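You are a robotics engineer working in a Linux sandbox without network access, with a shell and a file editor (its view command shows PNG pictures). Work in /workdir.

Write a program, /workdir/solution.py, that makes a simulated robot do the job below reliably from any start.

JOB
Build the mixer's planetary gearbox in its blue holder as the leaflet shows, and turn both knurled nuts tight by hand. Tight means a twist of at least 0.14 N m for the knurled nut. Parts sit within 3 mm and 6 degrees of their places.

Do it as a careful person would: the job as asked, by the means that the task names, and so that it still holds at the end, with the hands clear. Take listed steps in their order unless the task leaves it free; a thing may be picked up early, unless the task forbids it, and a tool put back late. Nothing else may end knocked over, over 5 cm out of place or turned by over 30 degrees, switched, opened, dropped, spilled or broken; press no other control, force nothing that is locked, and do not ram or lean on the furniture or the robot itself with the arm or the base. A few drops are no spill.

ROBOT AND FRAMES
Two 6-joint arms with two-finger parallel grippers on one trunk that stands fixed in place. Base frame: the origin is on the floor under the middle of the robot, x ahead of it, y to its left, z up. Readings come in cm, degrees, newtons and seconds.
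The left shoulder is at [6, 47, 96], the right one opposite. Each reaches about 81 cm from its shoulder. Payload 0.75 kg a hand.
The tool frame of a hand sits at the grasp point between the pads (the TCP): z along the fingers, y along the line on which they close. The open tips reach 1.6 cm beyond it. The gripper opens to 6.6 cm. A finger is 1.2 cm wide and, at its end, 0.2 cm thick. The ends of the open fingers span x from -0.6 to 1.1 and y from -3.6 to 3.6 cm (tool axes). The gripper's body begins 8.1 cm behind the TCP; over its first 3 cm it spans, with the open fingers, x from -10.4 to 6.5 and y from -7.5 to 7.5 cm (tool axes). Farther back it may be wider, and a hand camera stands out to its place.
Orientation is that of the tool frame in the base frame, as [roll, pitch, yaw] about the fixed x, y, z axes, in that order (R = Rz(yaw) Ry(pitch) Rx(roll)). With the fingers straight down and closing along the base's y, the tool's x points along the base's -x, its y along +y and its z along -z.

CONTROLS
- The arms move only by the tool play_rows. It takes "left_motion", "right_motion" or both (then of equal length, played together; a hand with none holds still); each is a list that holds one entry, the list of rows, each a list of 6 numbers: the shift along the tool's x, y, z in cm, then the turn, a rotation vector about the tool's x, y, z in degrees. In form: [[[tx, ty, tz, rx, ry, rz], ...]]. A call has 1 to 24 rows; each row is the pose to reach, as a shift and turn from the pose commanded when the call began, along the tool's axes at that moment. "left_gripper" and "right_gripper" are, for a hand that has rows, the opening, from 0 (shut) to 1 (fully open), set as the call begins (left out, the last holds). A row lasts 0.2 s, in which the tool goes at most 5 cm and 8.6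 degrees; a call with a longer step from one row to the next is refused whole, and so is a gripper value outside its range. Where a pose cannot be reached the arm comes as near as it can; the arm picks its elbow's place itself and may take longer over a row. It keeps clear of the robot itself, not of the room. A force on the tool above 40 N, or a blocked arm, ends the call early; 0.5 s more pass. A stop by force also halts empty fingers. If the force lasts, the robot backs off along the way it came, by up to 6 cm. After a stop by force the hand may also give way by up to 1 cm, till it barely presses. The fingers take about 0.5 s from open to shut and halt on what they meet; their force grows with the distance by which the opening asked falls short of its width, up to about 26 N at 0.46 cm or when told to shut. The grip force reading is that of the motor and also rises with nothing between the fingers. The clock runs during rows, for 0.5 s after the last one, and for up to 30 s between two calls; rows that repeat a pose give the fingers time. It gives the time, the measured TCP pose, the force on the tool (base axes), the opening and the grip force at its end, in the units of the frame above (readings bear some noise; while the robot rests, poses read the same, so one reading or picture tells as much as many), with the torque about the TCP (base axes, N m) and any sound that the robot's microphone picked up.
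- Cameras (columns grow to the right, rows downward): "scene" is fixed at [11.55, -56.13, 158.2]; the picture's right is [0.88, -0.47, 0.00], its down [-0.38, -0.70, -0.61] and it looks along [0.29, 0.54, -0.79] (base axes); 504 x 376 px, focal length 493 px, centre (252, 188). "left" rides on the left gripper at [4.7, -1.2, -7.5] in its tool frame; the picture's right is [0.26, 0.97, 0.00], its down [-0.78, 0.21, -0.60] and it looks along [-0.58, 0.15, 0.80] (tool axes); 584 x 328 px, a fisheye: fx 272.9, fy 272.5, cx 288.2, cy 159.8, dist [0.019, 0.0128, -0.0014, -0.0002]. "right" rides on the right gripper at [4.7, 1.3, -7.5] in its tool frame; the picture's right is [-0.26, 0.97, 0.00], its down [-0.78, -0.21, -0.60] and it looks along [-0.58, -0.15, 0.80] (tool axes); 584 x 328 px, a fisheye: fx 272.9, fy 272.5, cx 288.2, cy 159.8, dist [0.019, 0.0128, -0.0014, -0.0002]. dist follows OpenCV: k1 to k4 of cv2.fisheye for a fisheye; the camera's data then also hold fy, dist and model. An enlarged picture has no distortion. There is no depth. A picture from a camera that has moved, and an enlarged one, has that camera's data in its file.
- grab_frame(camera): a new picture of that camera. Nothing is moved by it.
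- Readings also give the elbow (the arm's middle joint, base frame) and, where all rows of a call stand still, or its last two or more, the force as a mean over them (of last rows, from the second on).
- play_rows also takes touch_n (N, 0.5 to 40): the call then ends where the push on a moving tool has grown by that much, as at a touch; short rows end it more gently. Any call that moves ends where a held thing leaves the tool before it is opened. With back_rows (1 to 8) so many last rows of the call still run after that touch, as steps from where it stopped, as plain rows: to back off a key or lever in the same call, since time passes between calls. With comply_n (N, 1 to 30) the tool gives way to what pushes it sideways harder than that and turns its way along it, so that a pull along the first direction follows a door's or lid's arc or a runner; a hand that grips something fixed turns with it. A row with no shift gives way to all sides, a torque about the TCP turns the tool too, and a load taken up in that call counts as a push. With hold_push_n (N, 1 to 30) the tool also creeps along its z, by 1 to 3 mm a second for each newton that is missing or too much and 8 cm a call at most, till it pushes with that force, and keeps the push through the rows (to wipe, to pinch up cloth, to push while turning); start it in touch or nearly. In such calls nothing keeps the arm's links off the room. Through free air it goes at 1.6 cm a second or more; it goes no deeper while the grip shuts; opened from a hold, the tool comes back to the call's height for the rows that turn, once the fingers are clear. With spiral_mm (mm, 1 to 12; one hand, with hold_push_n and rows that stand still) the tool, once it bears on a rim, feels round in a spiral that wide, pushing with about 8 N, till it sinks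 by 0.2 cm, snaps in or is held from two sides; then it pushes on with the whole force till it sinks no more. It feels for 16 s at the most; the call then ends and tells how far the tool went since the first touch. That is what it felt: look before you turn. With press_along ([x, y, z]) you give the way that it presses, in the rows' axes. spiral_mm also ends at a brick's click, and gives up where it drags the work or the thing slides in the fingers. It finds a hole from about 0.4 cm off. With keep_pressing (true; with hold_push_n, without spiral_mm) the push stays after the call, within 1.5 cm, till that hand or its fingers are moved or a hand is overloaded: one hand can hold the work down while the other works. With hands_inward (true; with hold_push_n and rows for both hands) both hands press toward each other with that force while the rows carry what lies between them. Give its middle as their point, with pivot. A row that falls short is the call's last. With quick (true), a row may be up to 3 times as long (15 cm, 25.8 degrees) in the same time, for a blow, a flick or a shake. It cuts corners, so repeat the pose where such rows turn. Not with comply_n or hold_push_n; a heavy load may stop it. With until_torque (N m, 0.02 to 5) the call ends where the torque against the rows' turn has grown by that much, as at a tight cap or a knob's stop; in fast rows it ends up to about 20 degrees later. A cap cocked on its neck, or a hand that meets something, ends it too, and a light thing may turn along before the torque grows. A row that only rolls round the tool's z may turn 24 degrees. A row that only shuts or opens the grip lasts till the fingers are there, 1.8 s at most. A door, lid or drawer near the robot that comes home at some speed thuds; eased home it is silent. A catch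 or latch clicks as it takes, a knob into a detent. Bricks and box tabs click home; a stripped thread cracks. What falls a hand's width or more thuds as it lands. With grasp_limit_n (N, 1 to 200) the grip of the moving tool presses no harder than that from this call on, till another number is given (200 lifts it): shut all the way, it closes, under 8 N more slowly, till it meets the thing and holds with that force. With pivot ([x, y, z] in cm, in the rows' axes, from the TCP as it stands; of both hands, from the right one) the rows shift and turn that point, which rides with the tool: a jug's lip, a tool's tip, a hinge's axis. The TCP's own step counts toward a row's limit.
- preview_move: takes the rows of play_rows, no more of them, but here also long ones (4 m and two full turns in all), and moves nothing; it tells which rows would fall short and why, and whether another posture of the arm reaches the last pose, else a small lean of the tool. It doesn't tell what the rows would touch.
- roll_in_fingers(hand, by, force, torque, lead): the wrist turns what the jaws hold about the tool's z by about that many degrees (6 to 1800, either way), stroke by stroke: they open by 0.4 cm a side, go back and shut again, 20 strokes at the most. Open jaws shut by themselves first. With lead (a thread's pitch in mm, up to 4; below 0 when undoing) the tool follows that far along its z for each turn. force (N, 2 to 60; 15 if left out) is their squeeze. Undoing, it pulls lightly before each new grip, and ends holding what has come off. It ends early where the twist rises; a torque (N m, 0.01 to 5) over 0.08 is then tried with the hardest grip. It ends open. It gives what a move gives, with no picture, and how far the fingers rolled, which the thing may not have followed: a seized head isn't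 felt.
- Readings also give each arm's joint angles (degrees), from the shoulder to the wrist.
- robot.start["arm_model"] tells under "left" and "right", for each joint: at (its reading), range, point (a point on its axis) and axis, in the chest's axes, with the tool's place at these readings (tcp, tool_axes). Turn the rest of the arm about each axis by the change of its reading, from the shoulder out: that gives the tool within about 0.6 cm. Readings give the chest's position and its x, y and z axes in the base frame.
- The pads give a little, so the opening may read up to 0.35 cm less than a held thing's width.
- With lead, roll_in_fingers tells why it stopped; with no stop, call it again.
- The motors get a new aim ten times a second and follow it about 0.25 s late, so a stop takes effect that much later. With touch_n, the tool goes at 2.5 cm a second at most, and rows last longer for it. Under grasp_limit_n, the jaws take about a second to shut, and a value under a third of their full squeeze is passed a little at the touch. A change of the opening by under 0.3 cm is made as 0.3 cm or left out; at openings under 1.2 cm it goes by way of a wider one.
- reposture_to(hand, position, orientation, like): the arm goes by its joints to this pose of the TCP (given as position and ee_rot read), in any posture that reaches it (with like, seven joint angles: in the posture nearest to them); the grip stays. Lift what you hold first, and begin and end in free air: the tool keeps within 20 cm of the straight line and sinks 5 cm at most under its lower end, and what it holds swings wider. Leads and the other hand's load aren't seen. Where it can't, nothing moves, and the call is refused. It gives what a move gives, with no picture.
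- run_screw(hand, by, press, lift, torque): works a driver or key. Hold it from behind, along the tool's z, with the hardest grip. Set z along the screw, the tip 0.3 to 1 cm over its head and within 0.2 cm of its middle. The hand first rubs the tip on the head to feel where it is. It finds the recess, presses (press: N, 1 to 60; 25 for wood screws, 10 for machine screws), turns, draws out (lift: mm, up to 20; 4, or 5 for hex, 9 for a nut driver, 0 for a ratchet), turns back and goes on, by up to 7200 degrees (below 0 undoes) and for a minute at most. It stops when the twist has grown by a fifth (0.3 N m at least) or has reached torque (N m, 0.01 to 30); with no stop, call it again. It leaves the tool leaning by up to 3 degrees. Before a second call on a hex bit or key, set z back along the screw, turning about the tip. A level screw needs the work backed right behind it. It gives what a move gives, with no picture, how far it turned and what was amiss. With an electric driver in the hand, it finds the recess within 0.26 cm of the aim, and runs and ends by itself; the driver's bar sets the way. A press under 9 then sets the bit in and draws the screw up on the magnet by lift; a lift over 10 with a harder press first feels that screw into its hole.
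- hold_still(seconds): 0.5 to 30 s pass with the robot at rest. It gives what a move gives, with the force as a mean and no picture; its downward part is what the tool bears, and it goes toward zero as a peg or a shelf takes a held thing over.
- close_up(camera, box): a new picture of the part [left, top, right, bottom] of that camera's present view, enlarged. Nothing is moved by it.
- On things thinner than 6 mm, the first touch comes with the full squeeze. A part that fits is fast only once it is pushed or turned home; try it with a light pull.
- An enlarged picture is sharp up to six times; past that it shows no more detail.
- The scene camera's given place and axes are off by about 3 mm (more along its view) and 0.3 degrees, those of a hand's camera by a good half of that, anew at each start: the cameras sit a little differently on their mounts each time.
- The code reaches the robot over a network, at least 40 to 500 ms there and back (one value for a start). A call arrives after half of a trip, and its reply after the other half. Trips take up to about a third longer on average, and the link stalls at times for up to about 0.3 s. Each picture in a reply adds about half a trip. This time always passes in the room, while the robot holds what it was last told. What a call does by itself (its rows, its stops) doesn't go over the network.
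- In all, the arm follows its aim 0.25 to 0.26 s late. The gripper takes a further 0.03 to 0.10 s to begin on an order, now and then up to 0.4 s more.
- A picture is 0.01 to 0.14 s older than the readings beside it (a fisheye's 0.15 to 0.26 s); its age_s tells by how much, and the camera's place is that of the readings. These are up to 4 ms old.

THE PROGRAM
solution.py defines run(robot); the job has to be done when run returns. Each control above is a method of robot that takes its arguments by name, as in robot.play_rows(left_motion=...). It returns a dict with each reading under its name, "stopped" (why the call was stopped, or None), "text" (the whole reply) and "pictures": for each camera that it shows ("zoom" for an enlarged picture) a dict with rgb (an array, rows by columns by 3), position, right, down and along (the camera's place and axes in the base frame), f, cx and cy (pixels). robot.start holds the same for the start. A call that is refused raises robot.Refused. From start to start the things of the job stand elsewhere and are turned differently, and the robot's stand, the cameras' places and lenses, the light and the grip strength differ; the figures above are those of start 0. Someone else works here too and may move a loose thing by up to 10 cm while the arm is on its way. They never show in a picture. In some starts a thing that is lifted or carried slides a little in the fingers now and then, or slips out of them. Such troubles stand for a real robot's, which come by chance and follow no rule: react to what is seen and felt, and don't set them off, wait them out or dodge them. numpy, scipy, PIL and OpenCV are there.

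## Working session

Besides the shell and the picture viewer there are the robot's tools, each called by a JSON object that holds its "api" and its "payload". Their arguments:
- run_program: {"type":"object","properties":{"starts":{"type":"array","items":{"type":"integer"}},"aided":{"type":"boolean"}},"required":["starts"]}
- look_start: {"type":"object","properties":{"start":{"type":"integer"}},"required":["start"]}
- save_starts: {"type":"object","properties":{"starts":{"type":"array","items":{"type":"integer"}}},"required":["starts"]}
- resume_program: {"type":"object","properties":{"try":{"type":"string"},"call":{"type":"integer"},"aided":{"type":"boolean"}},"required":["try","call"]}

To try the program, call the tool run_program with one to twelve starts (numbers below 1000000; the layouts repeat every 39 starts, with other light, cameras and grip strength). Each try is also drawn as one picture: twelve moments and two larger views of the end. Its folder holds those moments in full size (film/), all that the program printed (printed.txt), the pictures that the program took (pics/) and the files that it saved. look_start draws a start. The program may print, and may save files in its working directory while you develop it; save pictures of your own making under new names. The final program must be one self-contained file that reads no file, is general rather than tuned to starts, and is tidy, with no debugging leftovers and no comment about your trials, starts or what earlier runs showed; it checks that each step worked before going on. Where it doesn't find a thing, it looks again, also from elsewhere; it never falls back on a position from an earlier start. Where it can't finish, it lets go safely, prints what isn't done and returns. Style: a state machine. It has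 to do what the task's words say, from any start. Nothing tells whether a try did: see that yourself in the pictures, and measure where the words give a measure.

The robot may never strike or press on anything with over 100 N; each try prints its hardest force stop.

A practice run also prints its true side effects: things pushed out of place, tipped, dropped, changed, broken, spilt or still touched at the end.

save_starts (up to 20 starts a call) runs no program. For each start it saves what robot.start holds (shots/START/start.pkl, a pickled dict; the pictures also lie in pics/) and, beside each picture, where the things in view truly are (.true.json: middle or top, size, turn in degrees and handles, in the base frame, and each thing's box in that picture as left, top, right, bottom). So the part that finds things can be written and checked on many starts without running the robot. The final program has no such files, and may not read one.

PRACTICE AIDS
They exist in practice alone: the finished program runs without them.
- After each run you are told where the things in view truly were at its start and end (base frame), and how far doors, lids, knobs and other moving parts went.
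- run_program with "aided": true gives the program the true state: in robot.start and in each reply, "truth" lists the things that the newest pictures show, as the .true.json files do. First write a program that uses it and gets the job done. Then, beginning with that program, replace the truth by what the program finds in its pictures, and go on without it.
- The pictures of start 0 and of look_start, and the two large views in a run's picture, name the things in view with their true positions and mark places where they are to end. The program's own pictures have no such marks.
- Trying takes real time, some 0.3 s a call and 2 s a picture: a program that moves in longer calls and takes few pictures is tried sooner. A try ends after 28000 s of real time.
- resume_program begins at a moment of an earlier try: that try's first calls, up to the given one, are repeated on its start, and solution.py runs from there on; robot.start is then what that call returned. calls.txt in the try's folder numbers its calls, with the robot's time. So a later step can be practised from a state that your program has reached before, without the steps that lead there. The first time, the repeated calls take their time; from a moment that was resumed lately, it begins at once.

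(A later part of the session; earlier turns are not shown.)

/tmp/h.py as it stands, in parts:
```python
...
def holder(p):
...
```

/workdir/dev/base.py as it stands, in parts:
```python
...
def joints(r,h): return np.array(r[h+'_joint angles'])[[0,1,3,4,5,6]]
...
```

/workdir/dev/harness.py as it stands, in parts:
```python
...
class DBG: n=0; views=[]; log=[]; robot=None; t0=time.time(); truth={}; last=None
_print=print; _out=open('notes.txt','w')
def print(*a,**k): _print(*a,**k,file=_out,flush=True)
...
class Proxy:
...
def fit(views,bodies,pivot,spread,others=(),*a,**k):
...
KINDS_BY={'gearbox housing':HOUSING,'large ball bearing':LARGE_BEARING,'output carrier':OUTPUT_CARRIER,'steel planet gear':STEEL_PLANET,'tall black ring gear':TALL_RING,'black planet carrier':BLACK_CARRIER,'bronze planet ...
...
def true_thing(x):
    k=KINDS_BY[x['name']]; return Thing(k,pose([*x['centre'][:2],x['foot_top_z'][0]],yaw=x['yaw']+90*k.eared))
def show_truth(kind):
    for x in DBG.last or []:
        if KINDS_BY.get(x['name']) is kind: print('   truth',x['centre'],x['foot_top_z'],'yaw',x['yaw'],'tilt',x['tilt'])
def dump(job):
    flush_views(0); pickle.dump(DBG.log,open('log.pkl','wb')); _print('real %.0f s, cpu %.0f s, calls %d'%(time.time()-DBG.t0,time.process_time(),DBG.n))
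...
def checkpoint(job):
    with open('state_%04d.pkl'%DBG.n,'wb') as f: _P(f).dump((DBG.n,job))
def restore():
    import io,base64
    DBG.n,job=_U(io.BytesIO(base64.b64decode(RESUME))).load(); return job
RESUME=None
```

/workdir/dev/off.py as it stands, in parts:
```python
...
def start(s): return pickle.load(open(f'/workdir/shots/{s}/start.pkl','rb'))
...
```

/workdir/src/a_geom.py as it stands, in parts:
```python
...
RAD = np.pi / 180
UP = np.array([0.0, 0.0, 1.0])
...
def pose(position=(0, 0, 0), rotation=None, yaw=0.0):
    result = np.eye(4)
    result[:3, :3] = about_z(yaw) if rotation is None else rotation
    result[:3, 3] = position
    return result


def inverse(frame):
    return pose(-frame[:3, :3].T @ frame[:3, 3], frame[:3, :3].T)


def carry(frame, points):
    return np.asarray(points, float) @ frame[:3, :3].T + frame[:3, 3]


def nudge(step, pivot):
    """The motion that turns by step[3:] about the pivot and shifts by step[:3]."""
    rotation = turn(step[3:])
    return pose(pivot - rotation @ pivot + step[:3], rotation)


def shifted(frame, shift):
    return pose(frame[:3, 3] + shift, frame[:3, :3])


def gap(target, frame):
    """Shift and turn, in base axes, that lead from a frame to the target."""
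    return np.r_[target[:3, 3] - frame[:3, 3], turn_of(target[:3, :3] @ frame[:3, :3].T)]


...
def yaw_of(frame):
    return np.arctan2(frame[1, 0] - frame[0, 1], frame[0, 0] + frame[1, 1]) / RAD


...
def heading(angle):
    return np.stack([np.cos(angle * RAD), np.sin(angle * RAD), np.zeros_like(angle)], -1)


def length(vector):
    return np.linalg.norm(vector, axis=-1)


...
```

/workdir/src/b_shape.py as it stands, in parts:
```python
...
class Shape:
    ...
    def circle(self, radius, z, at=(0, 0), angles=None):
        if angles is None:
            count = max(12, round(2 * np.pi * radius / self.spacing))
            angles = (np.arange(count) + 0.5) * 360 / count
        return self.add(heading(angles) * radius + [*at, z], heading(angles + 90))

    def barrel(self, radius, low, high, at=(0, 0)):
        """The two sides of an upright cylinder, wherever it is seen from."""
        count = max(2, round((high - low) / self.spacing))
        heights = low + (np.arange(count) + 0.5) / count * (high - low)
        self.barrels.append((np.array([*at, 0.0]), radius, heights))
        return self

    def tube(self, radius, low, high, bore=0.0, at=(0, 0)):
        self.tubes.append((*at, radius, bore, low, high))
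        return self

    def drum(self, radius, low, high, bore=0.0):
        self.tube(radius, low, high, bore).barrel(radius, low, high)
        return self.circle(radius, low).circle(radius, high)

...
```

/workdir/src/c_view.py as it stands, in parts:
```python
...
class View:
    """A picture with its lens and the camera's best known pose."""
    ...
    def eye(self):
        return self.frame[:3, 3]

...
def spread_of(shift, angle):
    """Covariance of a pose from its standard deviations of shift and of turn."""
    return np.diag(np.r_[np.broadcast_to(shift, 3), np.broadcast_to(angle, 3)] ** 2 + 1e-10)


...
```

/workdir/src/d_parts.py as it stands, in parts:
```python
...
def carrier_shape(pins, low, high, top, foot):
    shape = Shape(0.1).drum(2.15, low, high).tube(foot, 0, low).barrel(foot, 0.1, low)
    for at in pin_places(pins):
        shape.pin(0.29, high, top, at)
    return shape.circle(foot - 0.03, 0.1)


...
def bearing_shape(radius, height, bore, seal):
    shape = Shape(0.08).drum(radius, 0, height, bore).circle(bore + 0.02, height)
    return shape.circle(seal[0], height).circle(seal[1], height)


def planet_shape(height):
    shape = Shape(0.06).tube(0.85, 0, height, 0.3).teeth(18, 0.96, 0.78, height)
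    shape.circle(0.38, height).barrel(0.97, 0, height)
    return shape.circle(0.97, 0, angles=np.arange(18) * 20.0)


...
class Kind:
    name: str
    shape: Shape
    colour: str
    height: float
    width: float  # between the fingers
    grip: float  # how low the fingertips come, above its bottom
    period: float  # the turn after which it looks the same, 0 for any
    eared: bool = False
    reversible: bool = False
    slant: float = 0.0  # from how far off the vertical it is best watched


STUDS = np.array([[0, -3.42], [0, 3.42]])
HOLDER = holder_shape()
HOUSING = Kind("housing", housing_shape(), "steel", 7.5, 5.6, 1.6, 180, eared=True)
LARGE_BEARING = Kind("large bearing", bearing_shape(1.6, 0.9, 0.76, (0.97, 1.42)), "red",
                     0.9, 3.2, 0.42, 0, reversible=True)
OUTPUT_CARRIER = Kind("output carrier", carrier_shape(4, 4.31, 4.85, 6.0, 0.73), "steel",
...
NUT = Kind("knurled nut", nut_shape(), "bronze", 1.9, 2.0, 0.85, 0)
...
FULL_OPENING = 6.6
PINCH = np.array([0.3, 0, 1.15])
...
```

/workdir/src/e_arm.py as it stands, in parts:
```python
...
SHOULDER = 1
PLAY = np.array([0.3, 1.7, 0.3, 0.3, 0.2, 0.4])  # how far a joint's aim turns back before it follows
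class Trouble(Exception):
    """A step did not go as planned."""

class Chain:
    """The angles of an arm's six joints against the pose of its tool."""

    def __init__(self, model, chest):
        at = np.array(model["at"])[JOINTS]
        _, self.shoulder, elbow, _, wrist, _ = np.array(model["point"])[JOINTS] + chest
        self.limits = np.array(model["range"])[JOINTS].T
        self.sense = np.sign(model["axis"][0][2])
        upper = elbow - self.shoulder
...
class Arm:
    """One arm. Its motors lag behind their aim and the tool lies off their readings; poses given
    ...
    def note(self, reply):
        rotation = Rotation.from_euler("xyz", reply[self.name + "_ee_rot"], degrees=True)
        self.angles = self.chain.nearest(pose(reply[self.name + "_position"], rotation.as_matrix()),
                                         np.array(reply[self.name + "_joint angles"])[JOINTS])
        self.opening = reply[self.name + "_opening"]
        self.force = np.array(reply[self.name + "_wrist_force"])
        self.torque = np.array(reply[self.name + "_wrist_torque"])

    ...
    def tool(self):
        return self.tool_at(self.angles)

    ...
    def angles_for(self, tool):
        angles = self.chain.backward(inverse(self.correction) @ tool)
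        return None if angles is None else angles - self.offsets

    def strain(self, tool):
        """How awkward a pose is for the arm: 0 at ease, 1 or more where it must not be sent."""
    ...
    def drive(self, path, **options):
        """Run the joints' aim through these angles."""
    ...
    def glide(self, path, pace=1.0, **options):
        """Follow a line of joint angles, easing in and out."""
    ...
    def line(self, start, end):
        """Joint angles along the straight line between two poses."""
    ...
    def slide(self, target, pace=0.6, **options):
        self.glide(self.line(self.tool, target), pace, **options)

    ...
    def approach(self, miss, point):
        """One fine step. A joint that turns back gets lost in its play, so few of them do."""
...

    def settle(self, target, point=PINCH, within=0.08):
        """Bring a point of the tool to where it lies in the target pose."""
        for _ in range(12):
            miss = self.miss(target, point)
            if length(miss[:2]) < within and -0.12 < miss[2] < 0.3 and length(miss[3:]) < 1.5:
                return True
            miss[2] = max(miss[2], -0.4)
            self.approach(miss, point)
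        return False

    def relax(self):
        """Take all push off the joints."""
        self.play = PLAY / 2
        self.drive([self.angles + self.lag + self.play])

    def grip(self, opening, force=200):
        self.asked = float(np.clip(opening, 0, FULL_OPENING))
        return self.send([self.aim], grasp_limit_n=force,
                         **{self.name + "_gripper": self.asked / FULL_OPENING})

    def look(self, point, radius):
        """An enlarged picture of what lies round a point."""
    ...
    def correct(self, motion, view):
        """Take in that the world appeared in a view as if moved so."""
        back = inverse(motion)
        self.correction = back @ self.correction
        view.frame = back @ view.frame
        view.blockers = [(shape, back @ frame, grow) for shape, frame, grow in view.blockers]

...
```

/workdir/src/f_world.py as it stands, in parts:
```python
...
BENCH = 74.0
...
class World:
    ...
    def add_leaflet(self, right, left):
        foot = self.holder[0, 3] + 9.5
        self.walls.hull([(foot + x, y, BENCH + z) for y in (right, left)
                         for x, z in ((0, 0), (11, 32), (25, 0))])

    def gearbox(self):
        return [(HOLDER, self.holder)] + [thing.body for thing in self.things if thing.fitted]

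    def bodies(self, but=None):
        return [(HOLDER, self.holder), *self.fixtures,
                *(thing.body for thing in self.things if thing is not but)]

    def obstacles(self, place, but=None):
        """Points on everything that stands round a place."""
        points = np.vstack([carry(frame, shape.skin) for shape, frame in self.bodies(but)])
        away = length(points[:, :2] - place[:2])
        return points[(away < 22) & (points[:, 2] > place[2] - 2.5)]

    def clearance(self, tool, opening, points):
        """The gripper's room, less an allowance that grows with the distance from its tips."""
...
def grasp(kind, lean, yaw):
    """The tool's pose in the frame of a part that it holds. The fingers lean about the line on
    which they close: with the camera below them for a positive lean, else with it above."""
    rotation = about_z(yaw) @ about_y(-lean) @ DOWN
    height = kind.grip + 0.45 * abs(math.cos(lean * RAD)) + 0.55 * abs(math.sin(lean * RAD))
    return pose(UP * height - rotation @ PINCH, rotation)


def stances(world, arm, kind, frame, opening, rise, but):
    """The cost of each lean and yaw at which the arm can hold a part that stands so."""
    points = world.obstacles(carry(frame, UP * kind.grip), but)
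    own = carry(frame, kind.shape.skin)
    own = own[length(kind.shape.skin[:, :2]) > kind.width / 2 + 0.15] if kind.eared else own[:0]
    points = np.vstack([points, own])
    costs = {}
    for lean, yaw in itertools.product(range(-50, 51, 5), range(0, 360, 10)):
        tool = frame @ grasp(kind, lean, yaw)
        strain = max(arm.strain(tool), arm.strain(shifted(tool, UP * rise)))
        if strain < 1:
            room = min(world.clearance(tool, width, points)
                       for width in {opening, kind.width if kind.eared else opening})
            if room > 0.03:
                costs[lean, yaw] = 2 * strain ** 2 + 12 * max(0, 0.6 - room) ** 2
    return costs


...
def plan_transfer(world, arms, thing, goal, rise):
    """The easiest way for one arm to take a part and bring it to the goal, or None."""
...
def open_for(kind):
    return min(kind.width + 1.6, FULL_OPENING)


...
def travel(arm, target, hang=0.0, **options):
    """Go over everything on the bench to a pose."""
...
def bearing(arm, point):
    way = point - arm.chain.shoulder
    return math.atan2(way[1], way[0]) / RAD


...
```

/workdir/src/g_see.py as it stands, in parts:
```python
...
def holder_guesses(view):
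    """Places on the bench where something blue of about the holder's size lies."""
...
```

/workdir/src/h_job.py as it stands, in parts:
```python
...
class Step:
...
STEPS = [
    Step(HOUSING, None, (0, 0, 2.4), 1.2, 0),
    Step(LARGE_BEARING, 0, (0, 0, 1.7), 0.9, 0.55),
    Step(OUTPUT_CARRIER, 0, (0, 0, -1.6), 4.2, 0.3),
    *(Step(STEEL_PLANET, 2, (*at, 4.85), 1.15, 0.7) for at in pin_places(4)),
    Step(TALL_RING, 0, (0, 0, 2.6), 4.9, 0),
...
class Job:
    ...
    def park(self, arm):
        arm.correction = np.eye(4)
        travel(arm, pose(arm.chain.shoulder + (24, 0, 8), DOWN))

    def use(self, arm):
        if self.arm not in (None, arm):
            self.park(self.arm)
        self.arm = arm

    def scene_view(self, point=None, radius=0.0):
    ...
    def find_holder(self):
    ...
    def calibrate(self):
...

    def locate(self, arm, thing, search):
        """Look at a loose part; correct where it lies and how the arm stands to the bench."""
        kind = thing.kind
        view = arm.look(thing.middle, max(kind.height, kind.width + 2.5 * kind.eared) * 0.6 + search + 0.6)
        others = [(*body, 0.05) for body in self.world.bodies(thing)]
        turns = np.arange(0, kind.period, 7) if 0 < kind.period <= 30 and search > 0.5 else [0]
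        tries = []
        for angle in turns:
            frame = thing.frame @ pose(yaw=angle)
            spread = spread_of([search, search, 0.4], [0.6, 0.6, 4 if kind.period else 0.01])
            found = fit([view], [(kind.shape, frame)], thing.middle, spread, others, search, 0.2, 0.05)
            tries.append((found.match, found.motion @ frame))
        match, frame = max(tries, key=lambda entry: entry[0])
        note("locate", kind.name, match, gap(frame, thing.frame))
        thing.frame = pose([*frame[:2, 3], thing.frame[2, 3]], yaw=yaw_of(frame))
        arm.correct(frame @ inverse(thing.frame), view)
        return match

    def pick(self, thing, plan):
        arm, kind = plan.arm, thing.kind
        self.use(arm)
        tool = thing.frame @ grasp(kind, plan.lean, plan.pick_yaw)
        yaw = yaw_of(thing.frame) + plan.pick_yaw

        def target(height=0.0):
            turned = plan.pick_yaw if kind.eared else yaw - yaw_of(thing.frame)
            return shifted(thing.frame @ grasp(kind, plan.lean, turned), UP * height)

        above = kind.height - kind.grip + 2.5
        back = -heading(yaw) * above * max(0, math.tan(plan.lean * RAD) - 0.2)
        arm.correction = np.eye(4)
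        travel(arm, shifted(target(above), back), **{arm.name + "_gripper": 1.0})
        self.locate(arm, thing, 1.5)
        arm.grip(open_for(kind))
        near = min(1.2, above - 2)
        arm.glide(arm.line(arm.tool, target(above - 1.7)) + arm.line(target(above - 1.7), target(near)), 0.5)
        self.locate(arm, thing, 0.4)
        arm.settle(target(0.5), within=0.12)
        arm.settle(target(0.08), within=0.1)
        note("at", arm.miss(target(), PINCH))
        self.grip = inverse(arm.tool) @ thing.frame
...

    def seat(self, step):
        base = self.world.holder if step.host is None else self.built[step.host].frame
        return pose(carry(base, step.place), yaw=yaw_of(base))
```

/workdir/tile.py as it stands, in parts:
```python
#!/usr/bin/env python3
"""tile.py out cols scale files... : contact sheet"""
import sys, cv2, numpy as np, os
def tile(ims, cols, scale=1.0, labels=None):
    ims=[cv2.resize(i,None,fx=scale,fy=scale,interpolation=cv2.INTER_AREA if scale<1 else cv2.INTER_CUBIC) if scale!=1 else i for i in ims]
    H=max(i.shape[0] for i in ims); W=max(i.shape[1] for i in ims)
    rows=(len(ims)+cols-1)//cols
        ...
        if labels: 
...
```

```bash
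cd /workdir; cat runs/022_start[12]/notes.txt | cut -c1-200; python3 - <<'E'
import pickle,glob,numpy as np
for k in (0,3,8):
    R=[r for f in glob.glob('runs/022*/E.pkl') for r in pickle.load(open(f,'rb'))[k]]
    a=np.concatenate([r[2:,1] for r in R]); dz=np.concatenate([np.diff(r[:,0]) for r in R])
    print(k,'steps',np.mean([len(r) for r in R]),'lat rms %.3f median %.3f p90 %.3f'%(np.sqrt((a**2).mean()),np.median(a),np.percentile(a,90)),'first %.2f'%np.mean([r[0,1] for r in R]),'dz %.2f+-%.2f'%(dz.mean(),dz.std()),'ang %.2f'%np.mean(np.concatenate([r[2:,2] for r in R])))
E
```

```text
travel dt 1.0 [ 0.01 -0.01  0.01] [ 0.02 -0.03  0.01] [ 0.02 -0.04  0.01] [ 0.03 -0.05  0.02] [ 0.06 -0.07  0.03]
down dt 1.0 [-0.    0.01 -0.04] [-0.01  0.03 -0.06] [-0.01  0.03 -0.1 ] [-0.03  0.04 -0.13] [-0.03  0.04 -0.15]
step dt 1.1 [ 0.    0.02 -0.04] [-0.   -0.02 -0.07] [-0.   -0.02 -0.1 ] [-0.   -0.01 -0.12] [-0.01  0.02 -0.17]
step dt 1.1 [-0.    0.01 -0.03] [ 0.01  0.03 -0.04] [ 0.01  0.03 -0.07] [ 0.02  0.04 -0.09] [ 0.03  0.04 -0.12]
up dt 1.1 [0.   0.01 0.16] [0.01 0.01 0.19] [ 0.01 -0.01  0.18] [ 0.01 -0.01  0.2 ] [ 0.02 -0.    0.23]
travel dt 1.1 [0.01 0.02 0.01] [0.02 0.03 0.01] [0.03 0.04 0.02] [0.04 0.05 0.02] [0.01 0.05 0.02]
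down dt 1.1 [-0.01 -0.01 -0.05] [-0.02 -0.02 -0.05] [-0.03 -0.03 -0.08] [-0.02 -0.05 -0.13] [-0.03 -0.06 -0.16]
step dt 1.1 [ 0.    0.   -0.02] [ 0.   -0.01 -0.04] [-0.02 -0.01 -0.06] [-0.02 -0.01 -0.08] [-0.02 -0.02 -0.09]
step dt 1.1 [ 0.04 -0.04 -0.  ] [ 0.04 -0.04 -0.02] [ 0.04 -0.05 -0.04] [ 0.04 -0.05 -0.05] [ 0.05 -0.09 -0.24]
up dt 1.1 [0.01 0.01 0.05] [0.03 0.02 0.11] [0.05 0.02 0.15] [0.06 0.03 0.19] [0.06 0.04 0.24]
travel dt 1.2 [-0.05 -0.07 -0.03] [-0.05 -0.09 -0.03] [-0.05 -0.1  -0.03] [-0.04 -0.11 -0.04] [-0.04 -0.12 -0.05]
down dt 1.2 [-0.01  0.01 -0.05] [-0.02  0.02 -0.08] [-0.03  0.03 -0.12] [-0.01  0.03 -0.16] [-0.01  0.04 -0.19]
step dt 1.2 [ 0.03  0.04 -0.03] [ 0.03  0.06 -0.06] [ 0.04  0.06 -0.08] [ 0.04  0.07 -0.11] [ 0.05  0.07 -0.14]
step dt 1.2 [-0.01 -0.02 -0.09] [-0.   -0.02 -0.1 ] [ 0.01 -0.02 -0.1 ] [ 0.02 -0.03 -0.11] [ 0.02 -0.03 -0.11]
up dt 1.2 [-0.01 -0.01  0.09] [-0.   -0.04  0.18] [ 0.   -0.04  0.23] [ 0.04 -0.06  0.3 ] [ 0.03 -0.07  0.38]
travel dt 1.2 [0.01 0.02 0.01] [0.03 0.04 0.02] [0.04 0.05 0.02] [0.05 0.08 0.03] [0.06 0.1  0.04]
down dt 1.2 [-0.01 -0.02 -0.03] [-0.   -0.01 -0.08] [-0.01 -0.03 -0.11] [-0.02 -0.06 -0.13] [-0.03 -0.07 -0.15]
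step dt 1.2 [-0.   -0.01 -0.04] [-0.03 -0.03 -0.06] [-0.04 -0.04 -0.09] [-0.03 -0.04 -0.13] [-0.04 -0.05 -0.15]
step dt 1.2 [0.01 0.01 0.  ] [ 0.01  0.01 -0.01] [ 0.02  0.02 -0.02] [ 0.03  0.02 -0.02] [ 0.04  0.03 -0.03]
up dt 1.2 [-0.01  0.02  0.1 ] [-0.06  0.06  0.27] [-0.05  0.07  0.32] [-0.03  0.09  0.34] [-0.02  0.1   0.38]
0 steps 11.583333333333334 lat rms 0.093 median 0.075 p90 0.147 first 0.12 dz -0.19+-0.13 ang 0.53
3 steps 11.75 lat rms 0.093 median 0.069 p90 0.146 first 0.13 dz -0.19+-0.12 ang 0.60
8 steps 11.75 lat rms 0.077 median 0.066 p90 0.114 first 0.10 dz -0.18+-0.11 ang 0.59
```

```bash
cd /workdir; cat dev/off.py; cat > /tmp/a.py <<'E'
exec(open('/workdir/dev/lib.py').read())
np.set_printoptions(precision=1,suppress=True,linewidth=200)
class R: pass
for n in range(20):
    r=R(); r.start=start(n); arms=[Arm(r,s) for s in('left','right')]
    v=View(r.start['pictures']['scene']); g=holder_guesses(v)
    if n==0: c=arms[0].chain; print(c.upper,c.fore,c.hand,c.shoulder,c.crook)
    out=[]
    for H in g[:1]:
      for side in(1,-1):
        p=H[:3,3]+[0,3.42*side,9.9]
        for a in arms:
            ok=[l for l in range(0,50,2) if a.strain(pose(p)@grasp(NUT,-l,bearing(a,p)+180))<1]
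            ang=a.angles_for(pose(p)@grasp(NUT,0,0))
            out.append('%s%d:%s/%s'%(a.name[0],side,ok[0] if ok else None,'-' if ang is None else int(ang[2])))
    print(n,g[0][:2,3] if g else None,r.start['chest position'],*out)
E
python3 /tmp/a.py
```

```text
import sys; sys.path.insert(0,'/workdir'); sys.path.insert(0,'/workdir/dev')
from base import *
from tile import tile
import json, glob
def ortho(c,z,x0,x1,y0,y1,res):
    xs=np.arange(x1,x0,-res); ys=np.arange(y1,y0,-res)
    P=np.stack(np.broadcast_arrays(xs[:,None],ys[None,:],np.full((1,1),z)),-1)
    uv=project(c,P).astype(np.float32)-0.5
    return cv2.remap(c['rgb'],uv[...,0],uv[...,1],cv2.INTER_LINEAR)
def start(s): return pickle.load(open(f'/workdir/shots/{s}/start.pkl','rb'))
def truth(s):
    seen={}
    for c in ('scene','left','right'):
        for x in json.load(open(f'/workdir/shots/{s}/pics/000_{c}.true.json'))['things']: seen.setdefault((x['name'],tuple(x['centre'])),x)
    return list(seen.values())
def wr(n,im): cv2.imwrite('/workdir/v/'+n,im[...,::-1])
def lastrun(k=1): return sorted(glob.glob('/workdir/runs/*'),key=lambda d:int(d.split('/')[-1].split('_')[0]))[-k]
def loadlog(d=None): return pickle.load(open((d or lastrun())+'/log.pkl','rb'))
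def planeview(c,O,U,V,u0,u1,v0,v1,res,grid=1.0,gamma=1.0):
    us=np.arange(u0,u1,res); vs=np.arange(v1,v0,-res)
    P=np.asarray(O)+us[None,:,None]*np.asarray(U)+vs[:,None,None]*np.asarray(V)
    uv=project(c,P).astype(np.float32)-0.5
    im=cv2.remap(c['rgb'],uv[...,0],uv[...,1],cv2.INTER_CUBIC)
    im=(255*(im/255.)**gamma).astype(np.uint8)
    if grid:
        o=im.copy()
        for u in np.arange(np.ceil(u0/grid),u1/grid)*grid:
            x=int(round((u-u0)/res)); cv2.line(o,(x,0),(x,len(vs)),(255,0,0) if abs(u)<1e-6 else (0,0,255),1); cv2.putText(im,'%g'%round(u,2),(x+1,12),0,.4,(255,255,0))
        for v in np.arange(np.ceil(v0/grid),v1/grid)*grid:
            y=int(round((v1-v)/res)); cv2.line(o,(0,y),(len(us),y),(255,0,0) if abs(v)<1e-6 else (0,0,255),1); cv2.putText(im,'%g'%round(v,2),(0,y-1),0,.4,(255,255,0))
        im=cv2.addWeighted(im,.7,o,.3,0)
    return im
def pics(L): return {l['tag']:(list(l['r']['pictures'].values())[0],l['state']) for l in L if l['r']['pictures']}
def spose(st,h): return np.array(st[h+'_position']),rpy(st[h+'_ee_rot'])
30.590657070419397 29.99649479522566 19.972796499238658 [ 6. 47. 96.] 11.22594732103726
0 [56.3 -5.1] [-0.01, 0.02, 96.01] l1:None/- r1:None/- l-1:None/- r-1:None/-
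1 [45.6 -4.4] [-0.0, -0.0, 96.01] l1:None/- r1:None/- l-1:None/- r-1:None/51
2 [44.8  0.3] [-0.0, -0.01, 95.99] l1:None/35 r1:None/- l-1:None/- r-1:None/30
3 [50.5 10.8] [0.03, 0.0, 96.0] l1:None/53 r1:None/- l-1:None/- r-1:None/-
4 [45.4  5.7] [0.0, -0.01, 96.0] l1:None/56 r1:None/- l-1:None/- r-1:None/-
5 [45.   0.2] [0.01, -0.0, 95.99] l1:None/33 r1:None/- l-1:None/- r-1:None/29
6 [ 50.4 -11. ] [-0.01, -0.01, 95.98] l1:None/- r1:None/17 l-1:None/- r-1:None/54
7 [50.1  1.2] [0.01, -0.01, 96.0] l1:None/- r1:None/- l-1:None/- r-1:None/-
8 [49.8  0.9] [0.01, -0.02, 96.0] l1:None/- r1:None/- l-1:None/- r-1:None/-
9 [45.  -0.5] [-0.01, 0.0, 95.99] l1:None/27 r1:None/- l-1:None/- r-1:None/35
10 [54.9 -4.8] [0.0, 0.0, 95.99] l1:None/- r1:None/- l-1:None/- r-1:None/-
11 [49.6  0.4] [0.02, -0.0, 96.01] l1:None/- r1:None/- l-1:None/- r-1:None/-
12 [46.1  0.2] [0.0, -0.0, 96.0] l1:None/24 r1:None/- l-1:None/- r-1:None/18
13 [55.5  1.3] [0.01, 0.0, 96.02] l1:None/- r1:None/- l-1:None/- r-1:None/-
14 [46.  12.2] [-0.0, -0.01, 96.0] l1:None/72 r1:None/- l-1:None/53 r-1:None/-
15 [50.   4.5] [-0.01, 0.0, 96.01] l1:None/27 r1:None/- l-1:None/- r-1:None/-
16 [45.2  5. ] [0.0, 0.01, 96.0] l1:None/55 r1:None/- l-1:None/- r-1:None/-
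17 [45.9 -1. ] [-0.01, 0.01, 96.01] l1:None/- r1:None/- l-1:None/- r-1:None/33
18 [50.4  6.3] [0.01, -0.01, 95.99] l1:None/37 r1:None/- l-1:None/- r-1:None/-
19 [ 45.1 -11.2] [-0.0, -0.01, 95.99] l1:None/- r1:None/52 l-1:None/- r-1:None/72
```

```bash
cd /workdir; python3 - <<'E'
import re
def sub(f,a,b):
    s=open(f).read(); assert s.count(a)==1,(f,a,s.count(a)); open(f,'w').write(s.replace(a,b))
sub('src/d_parts.py','''    shape = Shape(0.1).drum(2.15, low, high).tube(foot, 0, low).barrel(foot, 0.1, low)
''','''    shape = Shape(0.1).drum(2.15, low, high - 0.045).circle(2.105, high)
    shape.tube(foot, 0, low).barrel(foot, 0.1, low)
''')
sub('src/d_parts.py','''    shape = Shape(0.08).drum(radius, 0, height, bore).circle(bore + 0.02, height)
    return shape.circle(seal[0], height).circle(seal[1], height)''','''    shape = Shape(0.08).drum(radius, 0, height - 0.04, bore).circle(bore, height - 0.04)
    for edge in (bore + 0.045, *seal, radius - 0.043):
        shape.circle(edge, height)
    return shape''')
sub('src/d_parts.py','bearing_shape(1.6, 0.9, 0.76, (0.97, 1.42))','bearing_shape(1.6, 0.9, 0.753, (0.957, 1.425))')
sub('src/d_parts.py','''    shape.circle(0.38, height).barrel(0.97, 0, height)''','''    shape.circle(0.38, height).circle(0.31, height - 0.07).barrel(0.97, 0, height)''')
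sub('src/f_world.py','''    height = kind.grip + 0.45 * abs(math.cos(lean * RAD)) + 0.55 * abs(math.sin(lean * RAD))
    return pose(UP * height - rotation @ PINCH, rotation)''','''    to_corner = np.clip(lean / 75, -0.2, 0.2)
    height = kind.grip + 0.45 * math.cos(lean * RAD) + (0.55 - abs(to_corner)) * abs(math.sin(lean * RAD))
    return pose(UP * height - rotation @ (PINCH + (to_corner, 0, 0)), rotation)''')
sub('src/e_arm.py','''    def settle(self, target, point=PINCH, within=0.08):
        """Bring a point of the tool to where it lies in the target pose."""
        for _ in range(12):
            miss = self.miss(target, point)
            if length(miss[:2]) < within and -0.12 < miss[2] < 0.3 and length(miss[3:]) < 1.5:
                return True
            miss[2] = max(miss[2], -0.4)
            self.approach(miss, point)
        return False

    def relax(self):
        """Take all push off the joints."""
        self.play = PLAY / 2
        self.drive([self.angles + self.lag + self.play])
''','''    def settle(self, target, point=PINCH, within=0.08, under=0.3):
        """Bring a point of the tool to where it lies in the target pose, or at most so far under."""
        for tried in range(20):
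            miss, slack = self.miss(target, point), max(1, tried / 8)
            if (length(miss[:2]) < within * slack and -0.1 < miss[2] / slack < under
                    and length(miss[3:]) < 1.2 * slack):
                return
            miss[2] = max(miss[2], -0.4)
            self.approach(miss, point)
        raise Trouble("the arm does not get to its place")

    def relax(self):
        """Take the downward push off the tool."""
        lead = self.lead
        lead[SHOULDER] = min(lead[SHOULDER], self.lag[SHOULDER] + PLAY[SHOULDER] - 0.5)
        self.drive([self.angles + lead])
''')
s=open('src/h_job.py').read()
a=s.index('    def locate(self'); b=s.index('    def seat(self')
s=s[:a]+'''    def locate(self, arm, thing, search):
        """Look at a loose part; correct where it lies and how the arm stands to the bench."""
        kind = thing.kind
        view = arm.look(thing.middle, kind.size * 0.6 + search + 0.6)
        others = [(*body, 0.05) for body in self.world.bodies(thing)]
        spread = spread_of([search, search, 0.4], [0.4, 0.4, 4 if kind.period else 0.01])
        match, frame = fit_part(view, kind, thing.frame, spread, others, search)
        note("locate", kind.name, match, gap(frame, thing.frame))
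        if match < 0.45:
            raise Missing(f"the {kind.name} is not where it was")
        thing.frame = pose([*frame[:2, 3], thing.frame[2, 3]], yaw=yaw_of(frame))
        arm.correct(frame @ inverse(thing.frame), view)

    def pick(self, thing, plan):
        arm, kind = plan.arm, thing.kind
        self.use(arm)
        yaw = yaw_of(thing.frame) + plan.pick_yaw

        def target(height=0.0):
            turned = plan.pick_yaw if kind.eared else yaw - yaw_of(thing.frame)
            return shifted(thing.frame @ grasp(kind, plan.lean, turned), UP * height)

        above = kind.height - kind.grip + 2.5
        back = -heading(yaw) * above * max(0, math.tan(plan.lean * RAD) - 0.2)
        arm.correction = np.eye(4)
        travel(arm, shifted(target(above), back), **{arm.name + "_gripper": 1.0})
        self.locate(arm, thing, 1.5)
        arm.grip(open_for(kind))
        near = min(1.2, above - 2)
        arm.glide(arm.line(arm.tool, target(above - 1.7)) + arm.line(target(above - 1.7), target(near)), 0.5)
        self.locate(arm, thing, 0.4)
        arm.settle(target(0.5), within=0.12)
        arm.settle(target(0.06), within=0.1, under=0.1)
        note("at", arm.miss(target(), PINCH))
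        arm.grip(0, 12)
        note("shut", arm.miss(target(), PINCH))
        arm.grip(0)
        note("opening", arm.opening, arm.miss(target(), PINCH))
        if abs(arm.opening + 0.1 - kind.width) > 0.3:
            raise Trouble(f"the fingers did not shut on the {kind.name}")
        self.grip = squared(inverse(arm.tool) @ thing.frame, kind)
        start = arm.tool
        arm.slide(shifted(start, UP * 1.2), 0.15)
        note("lifted", arm.miss(shifted(start, UP * 1.2), PINCH), arm.force, arm.opening)
        arm.slide(shifted(start, UP * 5), 0.5)
        self.check_grip(arm, thing, arm.look(carry(arm.tool @ self.grip, UP * kind.height / 2), kind.size * 0.55 + 0.6))

    def check_grip(self, arm, thing, view):
        """Follow the part in the fingers: by a little, or by more if it has clearly slid."""
        kind, held = thing.kind, arm.tool @ self.grip
        pinch, spin = carry(arm.tool, PINCH), 1 if kind.period else 0.01
        firm = fit([view], [(kind.shape, held)], pinch, spread_of([0.1, 0.1, 0.03], [0.2, 0.2, 3 * spin]), reach=0.15)
        slid = fit([view], [(kind.shape, held)], pinch, spread_of(0.3, [4, 4, 6 * spin]), search=0.7)
        found = slid if slid.match > firm.match + 0.08 else firm
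        note("grip", firm.match, gap(firm.motion @ held, held), slid.match, gap(slid.motion @ held, held))
        if found.match < 0.4:
            raise Trouble(f"the {kind.name} is not in the fingers")
        thing.frame = found.motion @ held
        self.grip = inverse(arm.tool) @ thing.frame

    def sight_gearbox(self, arm, point, radius, held=None, search=0.0):
        view = arm.look(point, radius)
        others = [(held.kind.shape, arm.tool @ self.grip if arm.asked == 0 else held.frame, 0.08)] if held else []
        found = fit([view], self.world.gearbox(), point, spread_of(0.4, 0.7), others, search, 0.25)
        note("gearbox", found.match, found.count, gap(found.motion @ pose(point), pose(point)))
        arm.correct(found.motion, view)
        return view

    def refit(self, view, thing, others, spread, reach=0.12):
        found = fit([view], [thing.body], thing.middle, spread, others + [(*body, 0.02) for body in self.world.bodies(thing)], reach=reach)
        note("refit", thing.kind.name, found.match, found.count, gap(found.motion @ thing.frame, thing.frame))
        thing.frame = found.motion @ thing.frame
        return found.match

    def lower(self, arm, target, step):
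        """Feed the held part down, slowly while it is off the middle, till it is in or held up."""
        foot, pushed, trace = self.grip[:3, 3], 0.0, []
        for _ in range(60):
            miss = arm.miss(target(step.release), foot)
            height, aside = step.release - miss[2], length(miss[:2])
            trace.append("%.2f/%.2f" % (height - step.entry, aside))
            if miss[2] > -0.06 or pushed > 0.7:
                break
            if height > step.entry - 0.15:
                miss[2] = -np.clip(height - step.entry - 0.1, 0.2 if aside < 0.08 else 0.02, 0.3)
            else:
                miss[2] = max(miss[2] - 0.05, -0.4)
                miss[:2] *= max(0, 1 - 0.03 / aside)
            before = carry(arm.tool, foot)[2]
            arm.approach(miss, foot)
            pushed = max(0, pushed - 0.85 * miss[2] - 2 * (before - carry(arm.tool, foot)[2]))
        note("down", *trace, "pushed", pushed, "left", height - step.release)
        if pushed > 0.3:
            arm.relax()

    def place(self, thing, plan, step):
        arm, kind, entry = plan.arm, thing.kind, step.entry
        arm.correction = np.eye(4)
        host = self.built[step.host] if step.host is not None else None
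        wished = self.seat(step) @ grasp(kind, plan.lean, plan.place_yaw)

        def target(height):
            goal = shifted(self.seat(step), UP * height)
            turned = yaw_of(inverse(goal) @ wished @ self.grip)
            return goal @ pose(yaw=180 * round(turned / 180) if kind.eared else turned) @ inverse(self.grip)

        def watch(search=0.0):
            view = self.sight_gearbox(arm, self.seat(step)[:3, 3] + UP * entry, 5.5, thing, search)
            self.check_grip(arm, thing, view)
            if host:
                self.refit(view, host, [], spread_of([0.04, 0.04, 0.002], [0.01, 0.01, 3]))
            miss = arm.miss(target(0), self.grip[:3, 3])
            note("seen", miss, "over entry", -miss[2] - entry)
            return -miss[2], length(miss[:2])

        travel(arm, target(max(entry + 1.5, BENCH + 10.5 - self.seat(step)[2, 3] - kind.grip)), kind.grip + 0.5)
        height, _ = watch(1.0)
        if height > entry + 1.7:
            arm.glide(arm.line(arm.tool, target(height)) + arm.line(target(height), target(entry + 1.2)), 0.4)
        for tries_left in (3, 2, 1, 0):
            arm.settle(target(entry + 0.6), self.grip[:3, 3], 0.12)
            watch()
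            self.lower(arm, target, step)
            height, aside = watch()
            show_truth(kind)
            if height < step.release + (0.3 if aside < 0.07 else 0.12):
                break
            if tries_left < 2 and height < entry - 0.35:
                break
            arm.slide(target(entry + 0.9), 0.2)
            if not tries_left:
                raise Trouble(f"the {kind.name} does not go in")
        goal = target(0) @ self.grip
        points = self.world.obstacles(goal[:3, 3] + UP * kind.grip, thing)
        widths = [width for width in np.linspace(open_for(kind), kind.width + 0.5, 4)
                  if self.world.clearance(shifted(arm.tool, UP * 0.2), width, points) > 0.1]
        start = arm.tool
        arm.grip(max(widths, default=kind.width + 0.5))
        note("opened", arm.opening, gap(arm.tool, start))
        arm.slide(shifted(start, UP * 1.2), 0.15)
        arm.slide(shifted(start, UP * max(3, BENCH + 12 - start[2, 3])), 0.4)
        arm.grip(FULL_OPENING)
        thing.frame = goal
        view = self.sight_gearbox(arm, goal[:3, 3], 5.5, thing, search=0.6)
        others = [(*body, 0.02) for body in self.world.bodies(thing)]
        match, frame = fit_part(view, kind, goal, spread_of([0.1, 0.1, 0.3], [0.3, 0.3, 4 if kind.period else 0.01]), others)
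        note("placed", match, gap(frame, goal))
        thing.frame = pose([*frame[:2, 3], goal[2, 3]], yaw=yaw_of(frame))
        thing.fitted = True
        self.built.append(thing)

'''+s[b:]
s=s.replace('Step(LARGE_BEARING, 0, (0, 0, 1.7), 0.9, 0.55)','Step(LARGE_BEARING, 0, (0, 0, 1.7), 0.9, 0.5)')
open('src/h_job.py','w').write(s)
sub('src/d_parts.py','0.9, 3.2, 0.42, 0, reversible=True)','0.9, 3.2, 0.45, 0, reversible=True)')
sub('src/d_parts.py','''    slant: float = 0.0  # from how far off the vertical it is best watched
''','''    slant: float = 0.0  # from how far off the vertical it is best watched

    @property
    def size(self):
        return max(self.height, self.width + 2.5 * self.eared)
''')
sub('src/e_arm.py','''class Chain:''','''class Missing(Trouble):
    """A part is not where it was seen."""


class Chain:''')
sub('src/f_world.py','''def stances(''','''def squared(grip, kind):
    """Where the shutting pads bring a part that stands so in the tool's frame."""
    pinch = carry(grip, UP * (kind.grip + 0.3))
    tilt = np.cross(grip[:3, 2], grip[:3, 2] * (1, 0, 1)) / RAD
    return nudge(np.r_[0, -pinch[1], 0, tilt], pinch) @ grip


def stances(''')
open('src/g_see.py','a').write('''

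def fit_part(view, kind, frame, spread, others=(), search=0.0):
    """A part's best match and pose near a frame. Its teeth and its close-lying rims are easily
    taken one for another, so the fit starts from several turns and distances."""
    def refined(start, search, reach):
        pivot = carry(start, UP * kind.height / 2)
        found = fit([view], [(kind.shape, start)], pivot, spread, others, search, reach, 0.05)
        return found.match, found.motion @ start

    turns = np.arange(3) * kind.period / 3 if 0 < kind.period <= 30 else [0]
    tries = [refined(frame @ pose(yaw=angle), search, 0.2) for angle in turns]
    frame = max(tries, key=lambda entry: entry[0])[1]
    for share in (-0.025, 0, 0.025):
        tries.append(refined(shifted(frame, share * (view.eye - carry(frame, UP * kind.height))), 0, 0.06))
    return max(tries[-3:], key=lambda entry: entry[0])
''')
E
cat > dev/t1.py <<'E'
UPTO=16
def judge(job,thing,step):
    xs=[x for x in DBG.last if KINDS_BY.get(x['name']) is thing.kind]
    x=min(xs,key=lambda x:length(np.array(x['centre'])-thing.middle),default=None)
    if x is None: print('   no truth'); return True
    print('   TRUTH',x['centre'],x['foot_top_z'],'tilt',x['tilt'],'seat z %.2f'%job.seat(step)[2,3])
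    return x['tilt']<4 and abs(x['foot_top_z'][0]-job.seat(step)[2,3])<.35
def refresh(job,thing):
    for arm in job.arms: job.park(arm)
    job.scene_view()
    known=[t for t in job.world.things if t is not thing]
    xs=[true_thing(x) for x in DBG.last if KINDS_BY.get(x['name']) is thing.kind]
    xs=[t for t in xs if all(length(t.middle-k.middle)>1.2 or k.kind is not t.kind for k in known)]
    thing.frame=xs[0].frame
def run(robot):
    DBG.robot=robot=Proxy(robot); job=restore() if RESUME else Job(robot)
    try:
        if not RESUME:
            for arm in job.arms: job.park(arm)
            job.find_holder(); w=job.world; note(w.holder[:3,3]); w.add_leaflet(w.holder[1,3]-26,w.holder[1,3]+24)
            seen={}
            for x in robot.start['truth']+DBG.last:
                if x['name'] in KINDS_BY: seen[x['name'],tuple(x['centre'])]=x
            w.things=[true_thing(x) for x in seen.values()]; print(len(w.things))
            job.calibrate(); checkpoint(job)
        w=job.world
        get=lambda k:[t for t in w.things if t.kind is k and not t.fitted][0]
        for step in STEPS[len(job.built):UPTO]:
            thing=get(step.kind)
            for attempt in range(3):
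                plan=plan_transfer(w,job.arms,thing,shifted(job.seat(step),UP*step.release),step.entry+3); print('==',thing.kind.name,plan.arm.name,plan.lean,plan.pick_yaw,plan.place_yaw,plan.cost)
                try: job.pick(thing,plan); job.place(thing,plan,step); break
                except Trouble as e:
                    note('TROUBLE',e); show_truth(thing.kind)
                    if plan.arm.asked==0 and plan.arm.opening>.3 and plan.arm.tool[2,3]>79: raise
                    plan.arm.grip(min(6.6,thing.kind.width+1)); plan.arm.slide(shifted(plan.arm.tool,UP*4)); refresh(job,thing)
            else: break
            note(thing.frame[:3,3]); checkpoint(job)
            if not judge(job,thing,step): break
        _print('built',len(job.built))
    except Exception: traceback.print_exc()
    finally: dump(job)
E
./mk harness t1
```

```text
(no output)
```

{"api": "run_program", "payload": {"starts": [1,2,7,16], "aided": true}}

```text
start 1: the program ran to its end; ended at 673 s after 520 calls; force stops 0; side effects: gb middle is still touched; picture: runs/023_start1/film.png
truly, at the start (base frame, cm): gearbox housing middle [35.1, 2.9, 77.8], turned -102.0 degrees; large ball bearing middle [44.6, 24.8, 74.4], turned -134.0 degrees; output carrier middle [37.1, -40.6, 77.0], turned 153.0 degrees; black planet carrier middle [48.2, -28.5, 77.3], turned -90.0 degrees; motor pinion middle [51.2, -4.5, 75.9], turned 167.0 degrees; steel planet gear middle [29.9, -7.4, 74.6], turned -117.0 degrees; steel planet gear middle [36.7, -24.3, 74.6], turned 77.0 degrees; steel planet gear middle [39.8, -32.7, 74.6], turned -87.0 degrees; steel planet gear middle [26.6, -16.4, 74.6], turned -68.0 degrees; bronze planet gear middle [36.6, -7.6,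 74.5], turned 61.0 degrees; bronze planet gear middle [34.7, -11.9, 74.5], turned -2.0 degrees; bronze planet gear middle [43.7, -13.8, 74.5], turned 20.0 degrees; tall black ring gear middle [32.6, 23.1, 75.0], turned -164.0 degrees; short bronze ring gear middle [40.2, 13.6, 74.7], turned -173.0 degrees; gearbox end cover middle [53.7, 24.8, 74.8], turned 125.0 degrees; small ball bearing middle [58.0, -35.4, 74.4], turned 52.0 degrees
truly, at the end (base frame, cm): gearbox housing middle [45.1, -4.4, 80.2], turned -89.0 degrees; large ball bearing middle [45.1, -4.4, 78.6], turned 115.0 degrees; output carrier middle [45.1, -4.4, 77.8], turned -102.0 degrees; black planet carrier middle [45.3, -4.5, 81.9], turned -107.0 degrees; motor pinion middle [51.2, -4.5, 75.9], turned 167.0 degrees; steel planet gear middle [44.9, -5.8, 80.4], turned -101.0 degrees; steel planet gear middle [46.7, -4.7, 80.3], turned -102.0 degrees; steel planet gear middle [45.6, -2.9, 80.2], turned -103.0 degrees; steel planet gear middle [43.8, -4.0, 80.3], turned -121.0 degrees; bronze planet gear middle [36.6, -7.6, 74.5], turned 61.0 degrees; bronze planet gear middle [34.7, -11.9, 74.5], turned -2.0 degrees; bronze planet gear middle [43.7, -13.8, 74.5], turned 20.0 degrees; tall black ring gear middle [45.2, -4.4, 80.0], turned -89.0 degrees; short bronze ring gear middle [40.2, 13.6, 74.7], turned -173.0 degrees; gearbox end cover middle [53.7, 24.8, 74.8], turned 125.0 degrees; small ball bearing middle [58.0, -35.4, 74.4], turned 52.0 degrees
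Traceback (most recent call last):
  File "solution.py", line 1457, in run
    try: job.pick(thing,plan); job.place(thing,plan,step); break
                               ~~~~~~~~~^^^^^^^^^^^^^^^^^
  File "solution.py", line 1311, in place
    height, aside = watch()
                    ~~~~~^^
  File "solution.py", line 1296, in watch
    self.check_grip(arm, thing, view)
    ~~~~~~~~~~~~~~~^^^^^^^^^^^^^^^^^^
  File "solution.py", line 1244, in check_grip
    raise Trouble(f"the {kind.name} is not in the fingers")
<run_path>.Trouble: the black planet carrier is not in the fingers
real 573 s, cpu 25 s, calls 520

start 2: the program ran to its end; ended at 1098 s after 675 calls; force stops 3, the hardest at 40 N; side effects: none; picture: runs/023_start2/film.png
truly, at the start (base frame, cm): gearbox housing middle [33.2, 3.2, 77.8], turned -26.0 degrees; large ball bearing middle [29.2, 11.4, 74.4], turned -5.0 degrees; output carrier middle [40.3, -39.1, 77.0], turned -105.0 degrees; black planet carrier middle [50.6, -20.8, 77.3], turned -91.0 degrees; motor pinion middle [32.6, -14.4, 75.9], turned 102.0 degrees; steel planet gear middle [29.4, -12.3, 74.6], turned 110.0 degrees; steel planet gear middle [32.7, -17.9, 74.6], turned 177.0 degrees; steel planet gear middle [33.7, -29.1, 74.6], turned -140.0 degrees; steel planet gear middle [45.1, -30.5, 74.6], turned -1.0 degrees; bronze planet gear middle [38.4, -4.5, 74.5], turned -172.0 degrees; bronze planet gear middle [31.8, -6.4, 74.5], turned 99.0 degrees; bronze planet gear middle [44.9, -18.7, 74.5], turned 14.0 degrees; tall black ring gear middle [35.6, 29.0, 75.0], turned -100.0 degrees; short bronze ring gear middle [38.1, 16.5, 74.7], turned -124.0 degrees; gearbox end cover middle [59.2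, 29.8, 74.8], turned -164.0 degrees; small ball bearing middle [61.1, -27.5, 74.4], turned 13.0 degrees
truly, at the end (base frame, cm): gearbox housing middle [45.1, 0.5, 80.2], turned 90.0 degrees; large ball bearing middle [45.2, 0.4, 78.5], turned 111.0 degrees; output carrier middle [45.2, 0.4, 77.8], turned -87.0 degrees; black planet carrier middle [45.1, 0.4, 80.9], turned 33.0 degrees; motor pinion middle [45.0, 0.3, 83.3], turned -147.0 degrees; steel planet gear middle [45.2, -1.1, 80.3], turned -66.0 degrees; steel planet gear middle [46.7, 0.5, 80.3], turned 171.0 degrees; steel planet gear middle [45.1, 1.9, 80.3], turned -149.0 degrees; steel planet gear middle [43.7, 0.4, 80.3], turned -138.0 degrees; bronze planet gear middle [46.4, 1.2, 81.9], turned 138.0 degrees; bronze planet gear middle [43.8, 1.1, 81.9], turned 155.0 degrees; bronze planet gear middle [45.2, -1.1, 81.9], turned -97.0 degrees; tall black ring gear middle [45.1, 0.5, 80.0], turned 90.0 degrees; short bronze ring gear middle [45.1, 0.4, 81.7], turned -90.0 degrees; gearbox end cover middle [59.2, 29.8, 74.8], turned -164.0 degrees; small ball bearing middle [61.1, -27.5, 74.4], turned 13.0 degrees
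built 14
real 828 s, cpu 40 s, calls 675

start 7: the program ran to its end; ended at 9 s after 3 calls; force stops 0; side effects: none; picture: runs/023_start7/film.png
truly, at the start (base frame, cm): gearbox housing middle [43.9, 15.0, 77.8], turned 10.0 degrees; large ball bearing middle [53.7, 10.7, 74.4], turned -61.0 degrees; output carrier middle [41.1, 6.2, 77.0], turned -39.0 degrees; black planet carrier middle [56.3, -18.3, 77.3], turned -90.0 degrees; motor pinion middle [43.8, -13.3, 75.9], turned -168.0 degrees; steel planet gear middle [35.9, -10.2, 74.6], turned 97.0 degrees; steel planet gear middle [36.1, -20.0, 74.6], turned -73.0 degrees; steel planet gear middle [32.0, -14.9, 74.6], turned -32.0 degrees; steel planet gear middle [50.0, -31.9, 74.6], turned -121.0 degrees; bronze planet gear middle [41.2, -5.8, 74.5], turned -23.0 degrees; bronze planet gear middle [39.8, -1.6, 74.5], turned -66.0 degrees; bronze planet gear middle [45.0, -9.2, 74.5], turned 65.0 degrees; tall black ring gear middle [37.6, 28.7, 75.0], turned -27.0 degrees; short bronze ring gear middle [46.8, 28.1, 74.7], turned -92.0 degrees; gearbox end cover middle [56.4, 28.2, 74.8], turned 127.0 degrees; small ball bearing middle [40.9, -26.2, 74.4], turned -2.0 degrees
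truly, at the end (base frame, cm): gearbox housing middle [43.9, 15.0, 77.8], turned 10.0 degrees; large ball bearing middle [53.7, 10.7, 74.4], turned -61.0 degrees; output carrier middle [41.1, 6.2, 77.0], turned -39.0 degrees; black planet carrier middle [56.3, -18.3, 77.3], turned -90.0 degrees; motor pinion middle [43.8, -13.3, 75.9], turned -168.0 degrees; steel planet gear middle [35.9, -10.2, 74.6], turned 97.0 degrees; steel planet gear middle [36.1, -20.0, 74.6], turned -73.0 degrees; steel planet gear middle [32.0, -14.9, 74.6], turned -32.0 degrees; steel planet gear middle [50.0, -31.9, 74.6], turned -121.0 degrees; bronze planet gear middle [41.2, -5.8, 74.5], turned -23.0 degrees; bronze planet gear middle [39.8, -1.6, 74.5], turned -66.0 degrees; bronze planet gear middle [45.0, -9.2, 74.5], turned 65.0 degrees; tall black ring gear middle [37.6, 28.7, 75.0], turned -27.0 degrees; short bronze ring gear middle [46.8, 28.1, 74.7], turned -92.0 degrees; gearbox end cover middle [56.4, 28.2, 74.8], turned 127.0 degrees; small ball bearing middle [40.9, -26.2, 74.4], turned -2.0 degrees
Traceback (most recent call last):
  File "solution.py", line 1445, in run
    job.find_holder(); w=job.world; note(w.holder[:3,3]); w.add_leaflet(w.holder[1,3]-26,w.holder[1,3]+24)
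    ~~~~~~~~~~~~~~~^^
  File "solution.py", line 1155, in find_holder
    self.world = World(pose([*best[1][:2, 3], BENCH], yaw=yaw_of(best[1])))
                              ~~~~^^^
TypeError: 'NoneType' object is not subscriptable
real 6 s, cpu 1 s, calls 3

start 16: the program ran to its end; ended at 353 s after 219 calls; force stops 0; side effects: gb bearing is still touched; picture: runs/023_start16/film.png
truly, at the start (base frame, cm): gearbox housing middle [32.8, 11.3, 77.8], turned 93.0 degrees; large ball bearing middle [46.9, 18.1, 74.4], turned 46.0 degrees; output carrier middle [50.1, 8.2, 77.0], turned 142.0 degrees; black planet carrier middle [49.2, -15.7, 77.3], turned -88.0 degrees; motor pinion middle [52.9, 2.0, 75.9], turned 157.0 degrees; steel planet gear middle [39.6, -16.6, 74.6], turned -47.0 degrees; steel planet gear middle [31.7, 4.2, 74.6], turned -106.0 degrees; steel planet gear middle [28.8, -12.7, 74.6], turned -69.0 degrees; steel planet gear middle [36.9, -30.2, 74.6], turned 58.0 degrees; bronze planet gear middle [40.0, 12.9, 74.5], turned 20.0 degrees; bronze planet gear middle [36.4, -1.2, 74.5], turned -4.0 degrees; bronze planet gear middle [38.6, -9.5, 74.5], turned -95.0 degrees; tall black ring gear middle [30.4, 33.7, 75.0], turned -94.0 degrees; short bronze ring gear middle [40.7, 30.4, 74.7], turned -19.0 degrees; gearbox end cover middle [61.7, 34.2, 74.8], turned -2.0 degrees; small ball bearing middle [57.8, -19.3, 74.4], turned -88.0 degrees
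truly, at the end (base frame, cm): gearbox housing middle [45.1, 5.4, 80.2], turned -90.0 degrees; large ball bearing middle [45.2, 5.4, 80.5], turned 49.0 degrees; output carrier middle [50.1, 8.2, 77.0], turned 142.0 degrees; black planet carrier middle [49.2, -15.7, 77.3], turned -88.0 degrees; motor pinion middle [52.9, 2.0, 75.9], turned 157.0 degrees; steel planet gear middle [39.6, -16.6, 74.6], turned -47.0 degrees; steel planet gear middle [31.7, 4.2, 74.6], turned -106.0 degrees; steel planet gear middle [28.8, -12.7, 74.6], turned -69.0 degrees; steel planet gear middle [36.9, -30.2, 74.6], turned 58.0 degrees; bronze planet gear middle [40.0, 12.9, 74.5], turned 20.0 degrees; bronze planet gear middle [36.4, -1.2, 74.5], turned -4.0 degrees; bronze planet gear middle [38.6, -9.5, 74.5], turned -95.0 degrees; tall black ring gear middle [30.4, 33.7, 75.0], turned -94.0 degrees; short bronze ring gear middle [40.7, 30.4, 74.7], turned -19.0 degrees; gearbox end cover middle [61.7, 34.2, 74.8], turned -2.0 degrees; small ball bearing middle [57.8, -19.3, 74.4], turned -88.0 degrees
Traceback (most recent call last):
  File "solution.py", line 1457, in run
    try: job.pick(thing,plan); job.place(thing,plan,step); break
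                               ~~~~~~~~~^^^^^^^^^^^^^^^^^
  File "solution.py", line 1319, in place
    raise Trouble(f"the {kind.name} does not go in")
<run_path>.Trouble: the large bearing does not go in
real 304 s, cpu 11 s, calls 219
```

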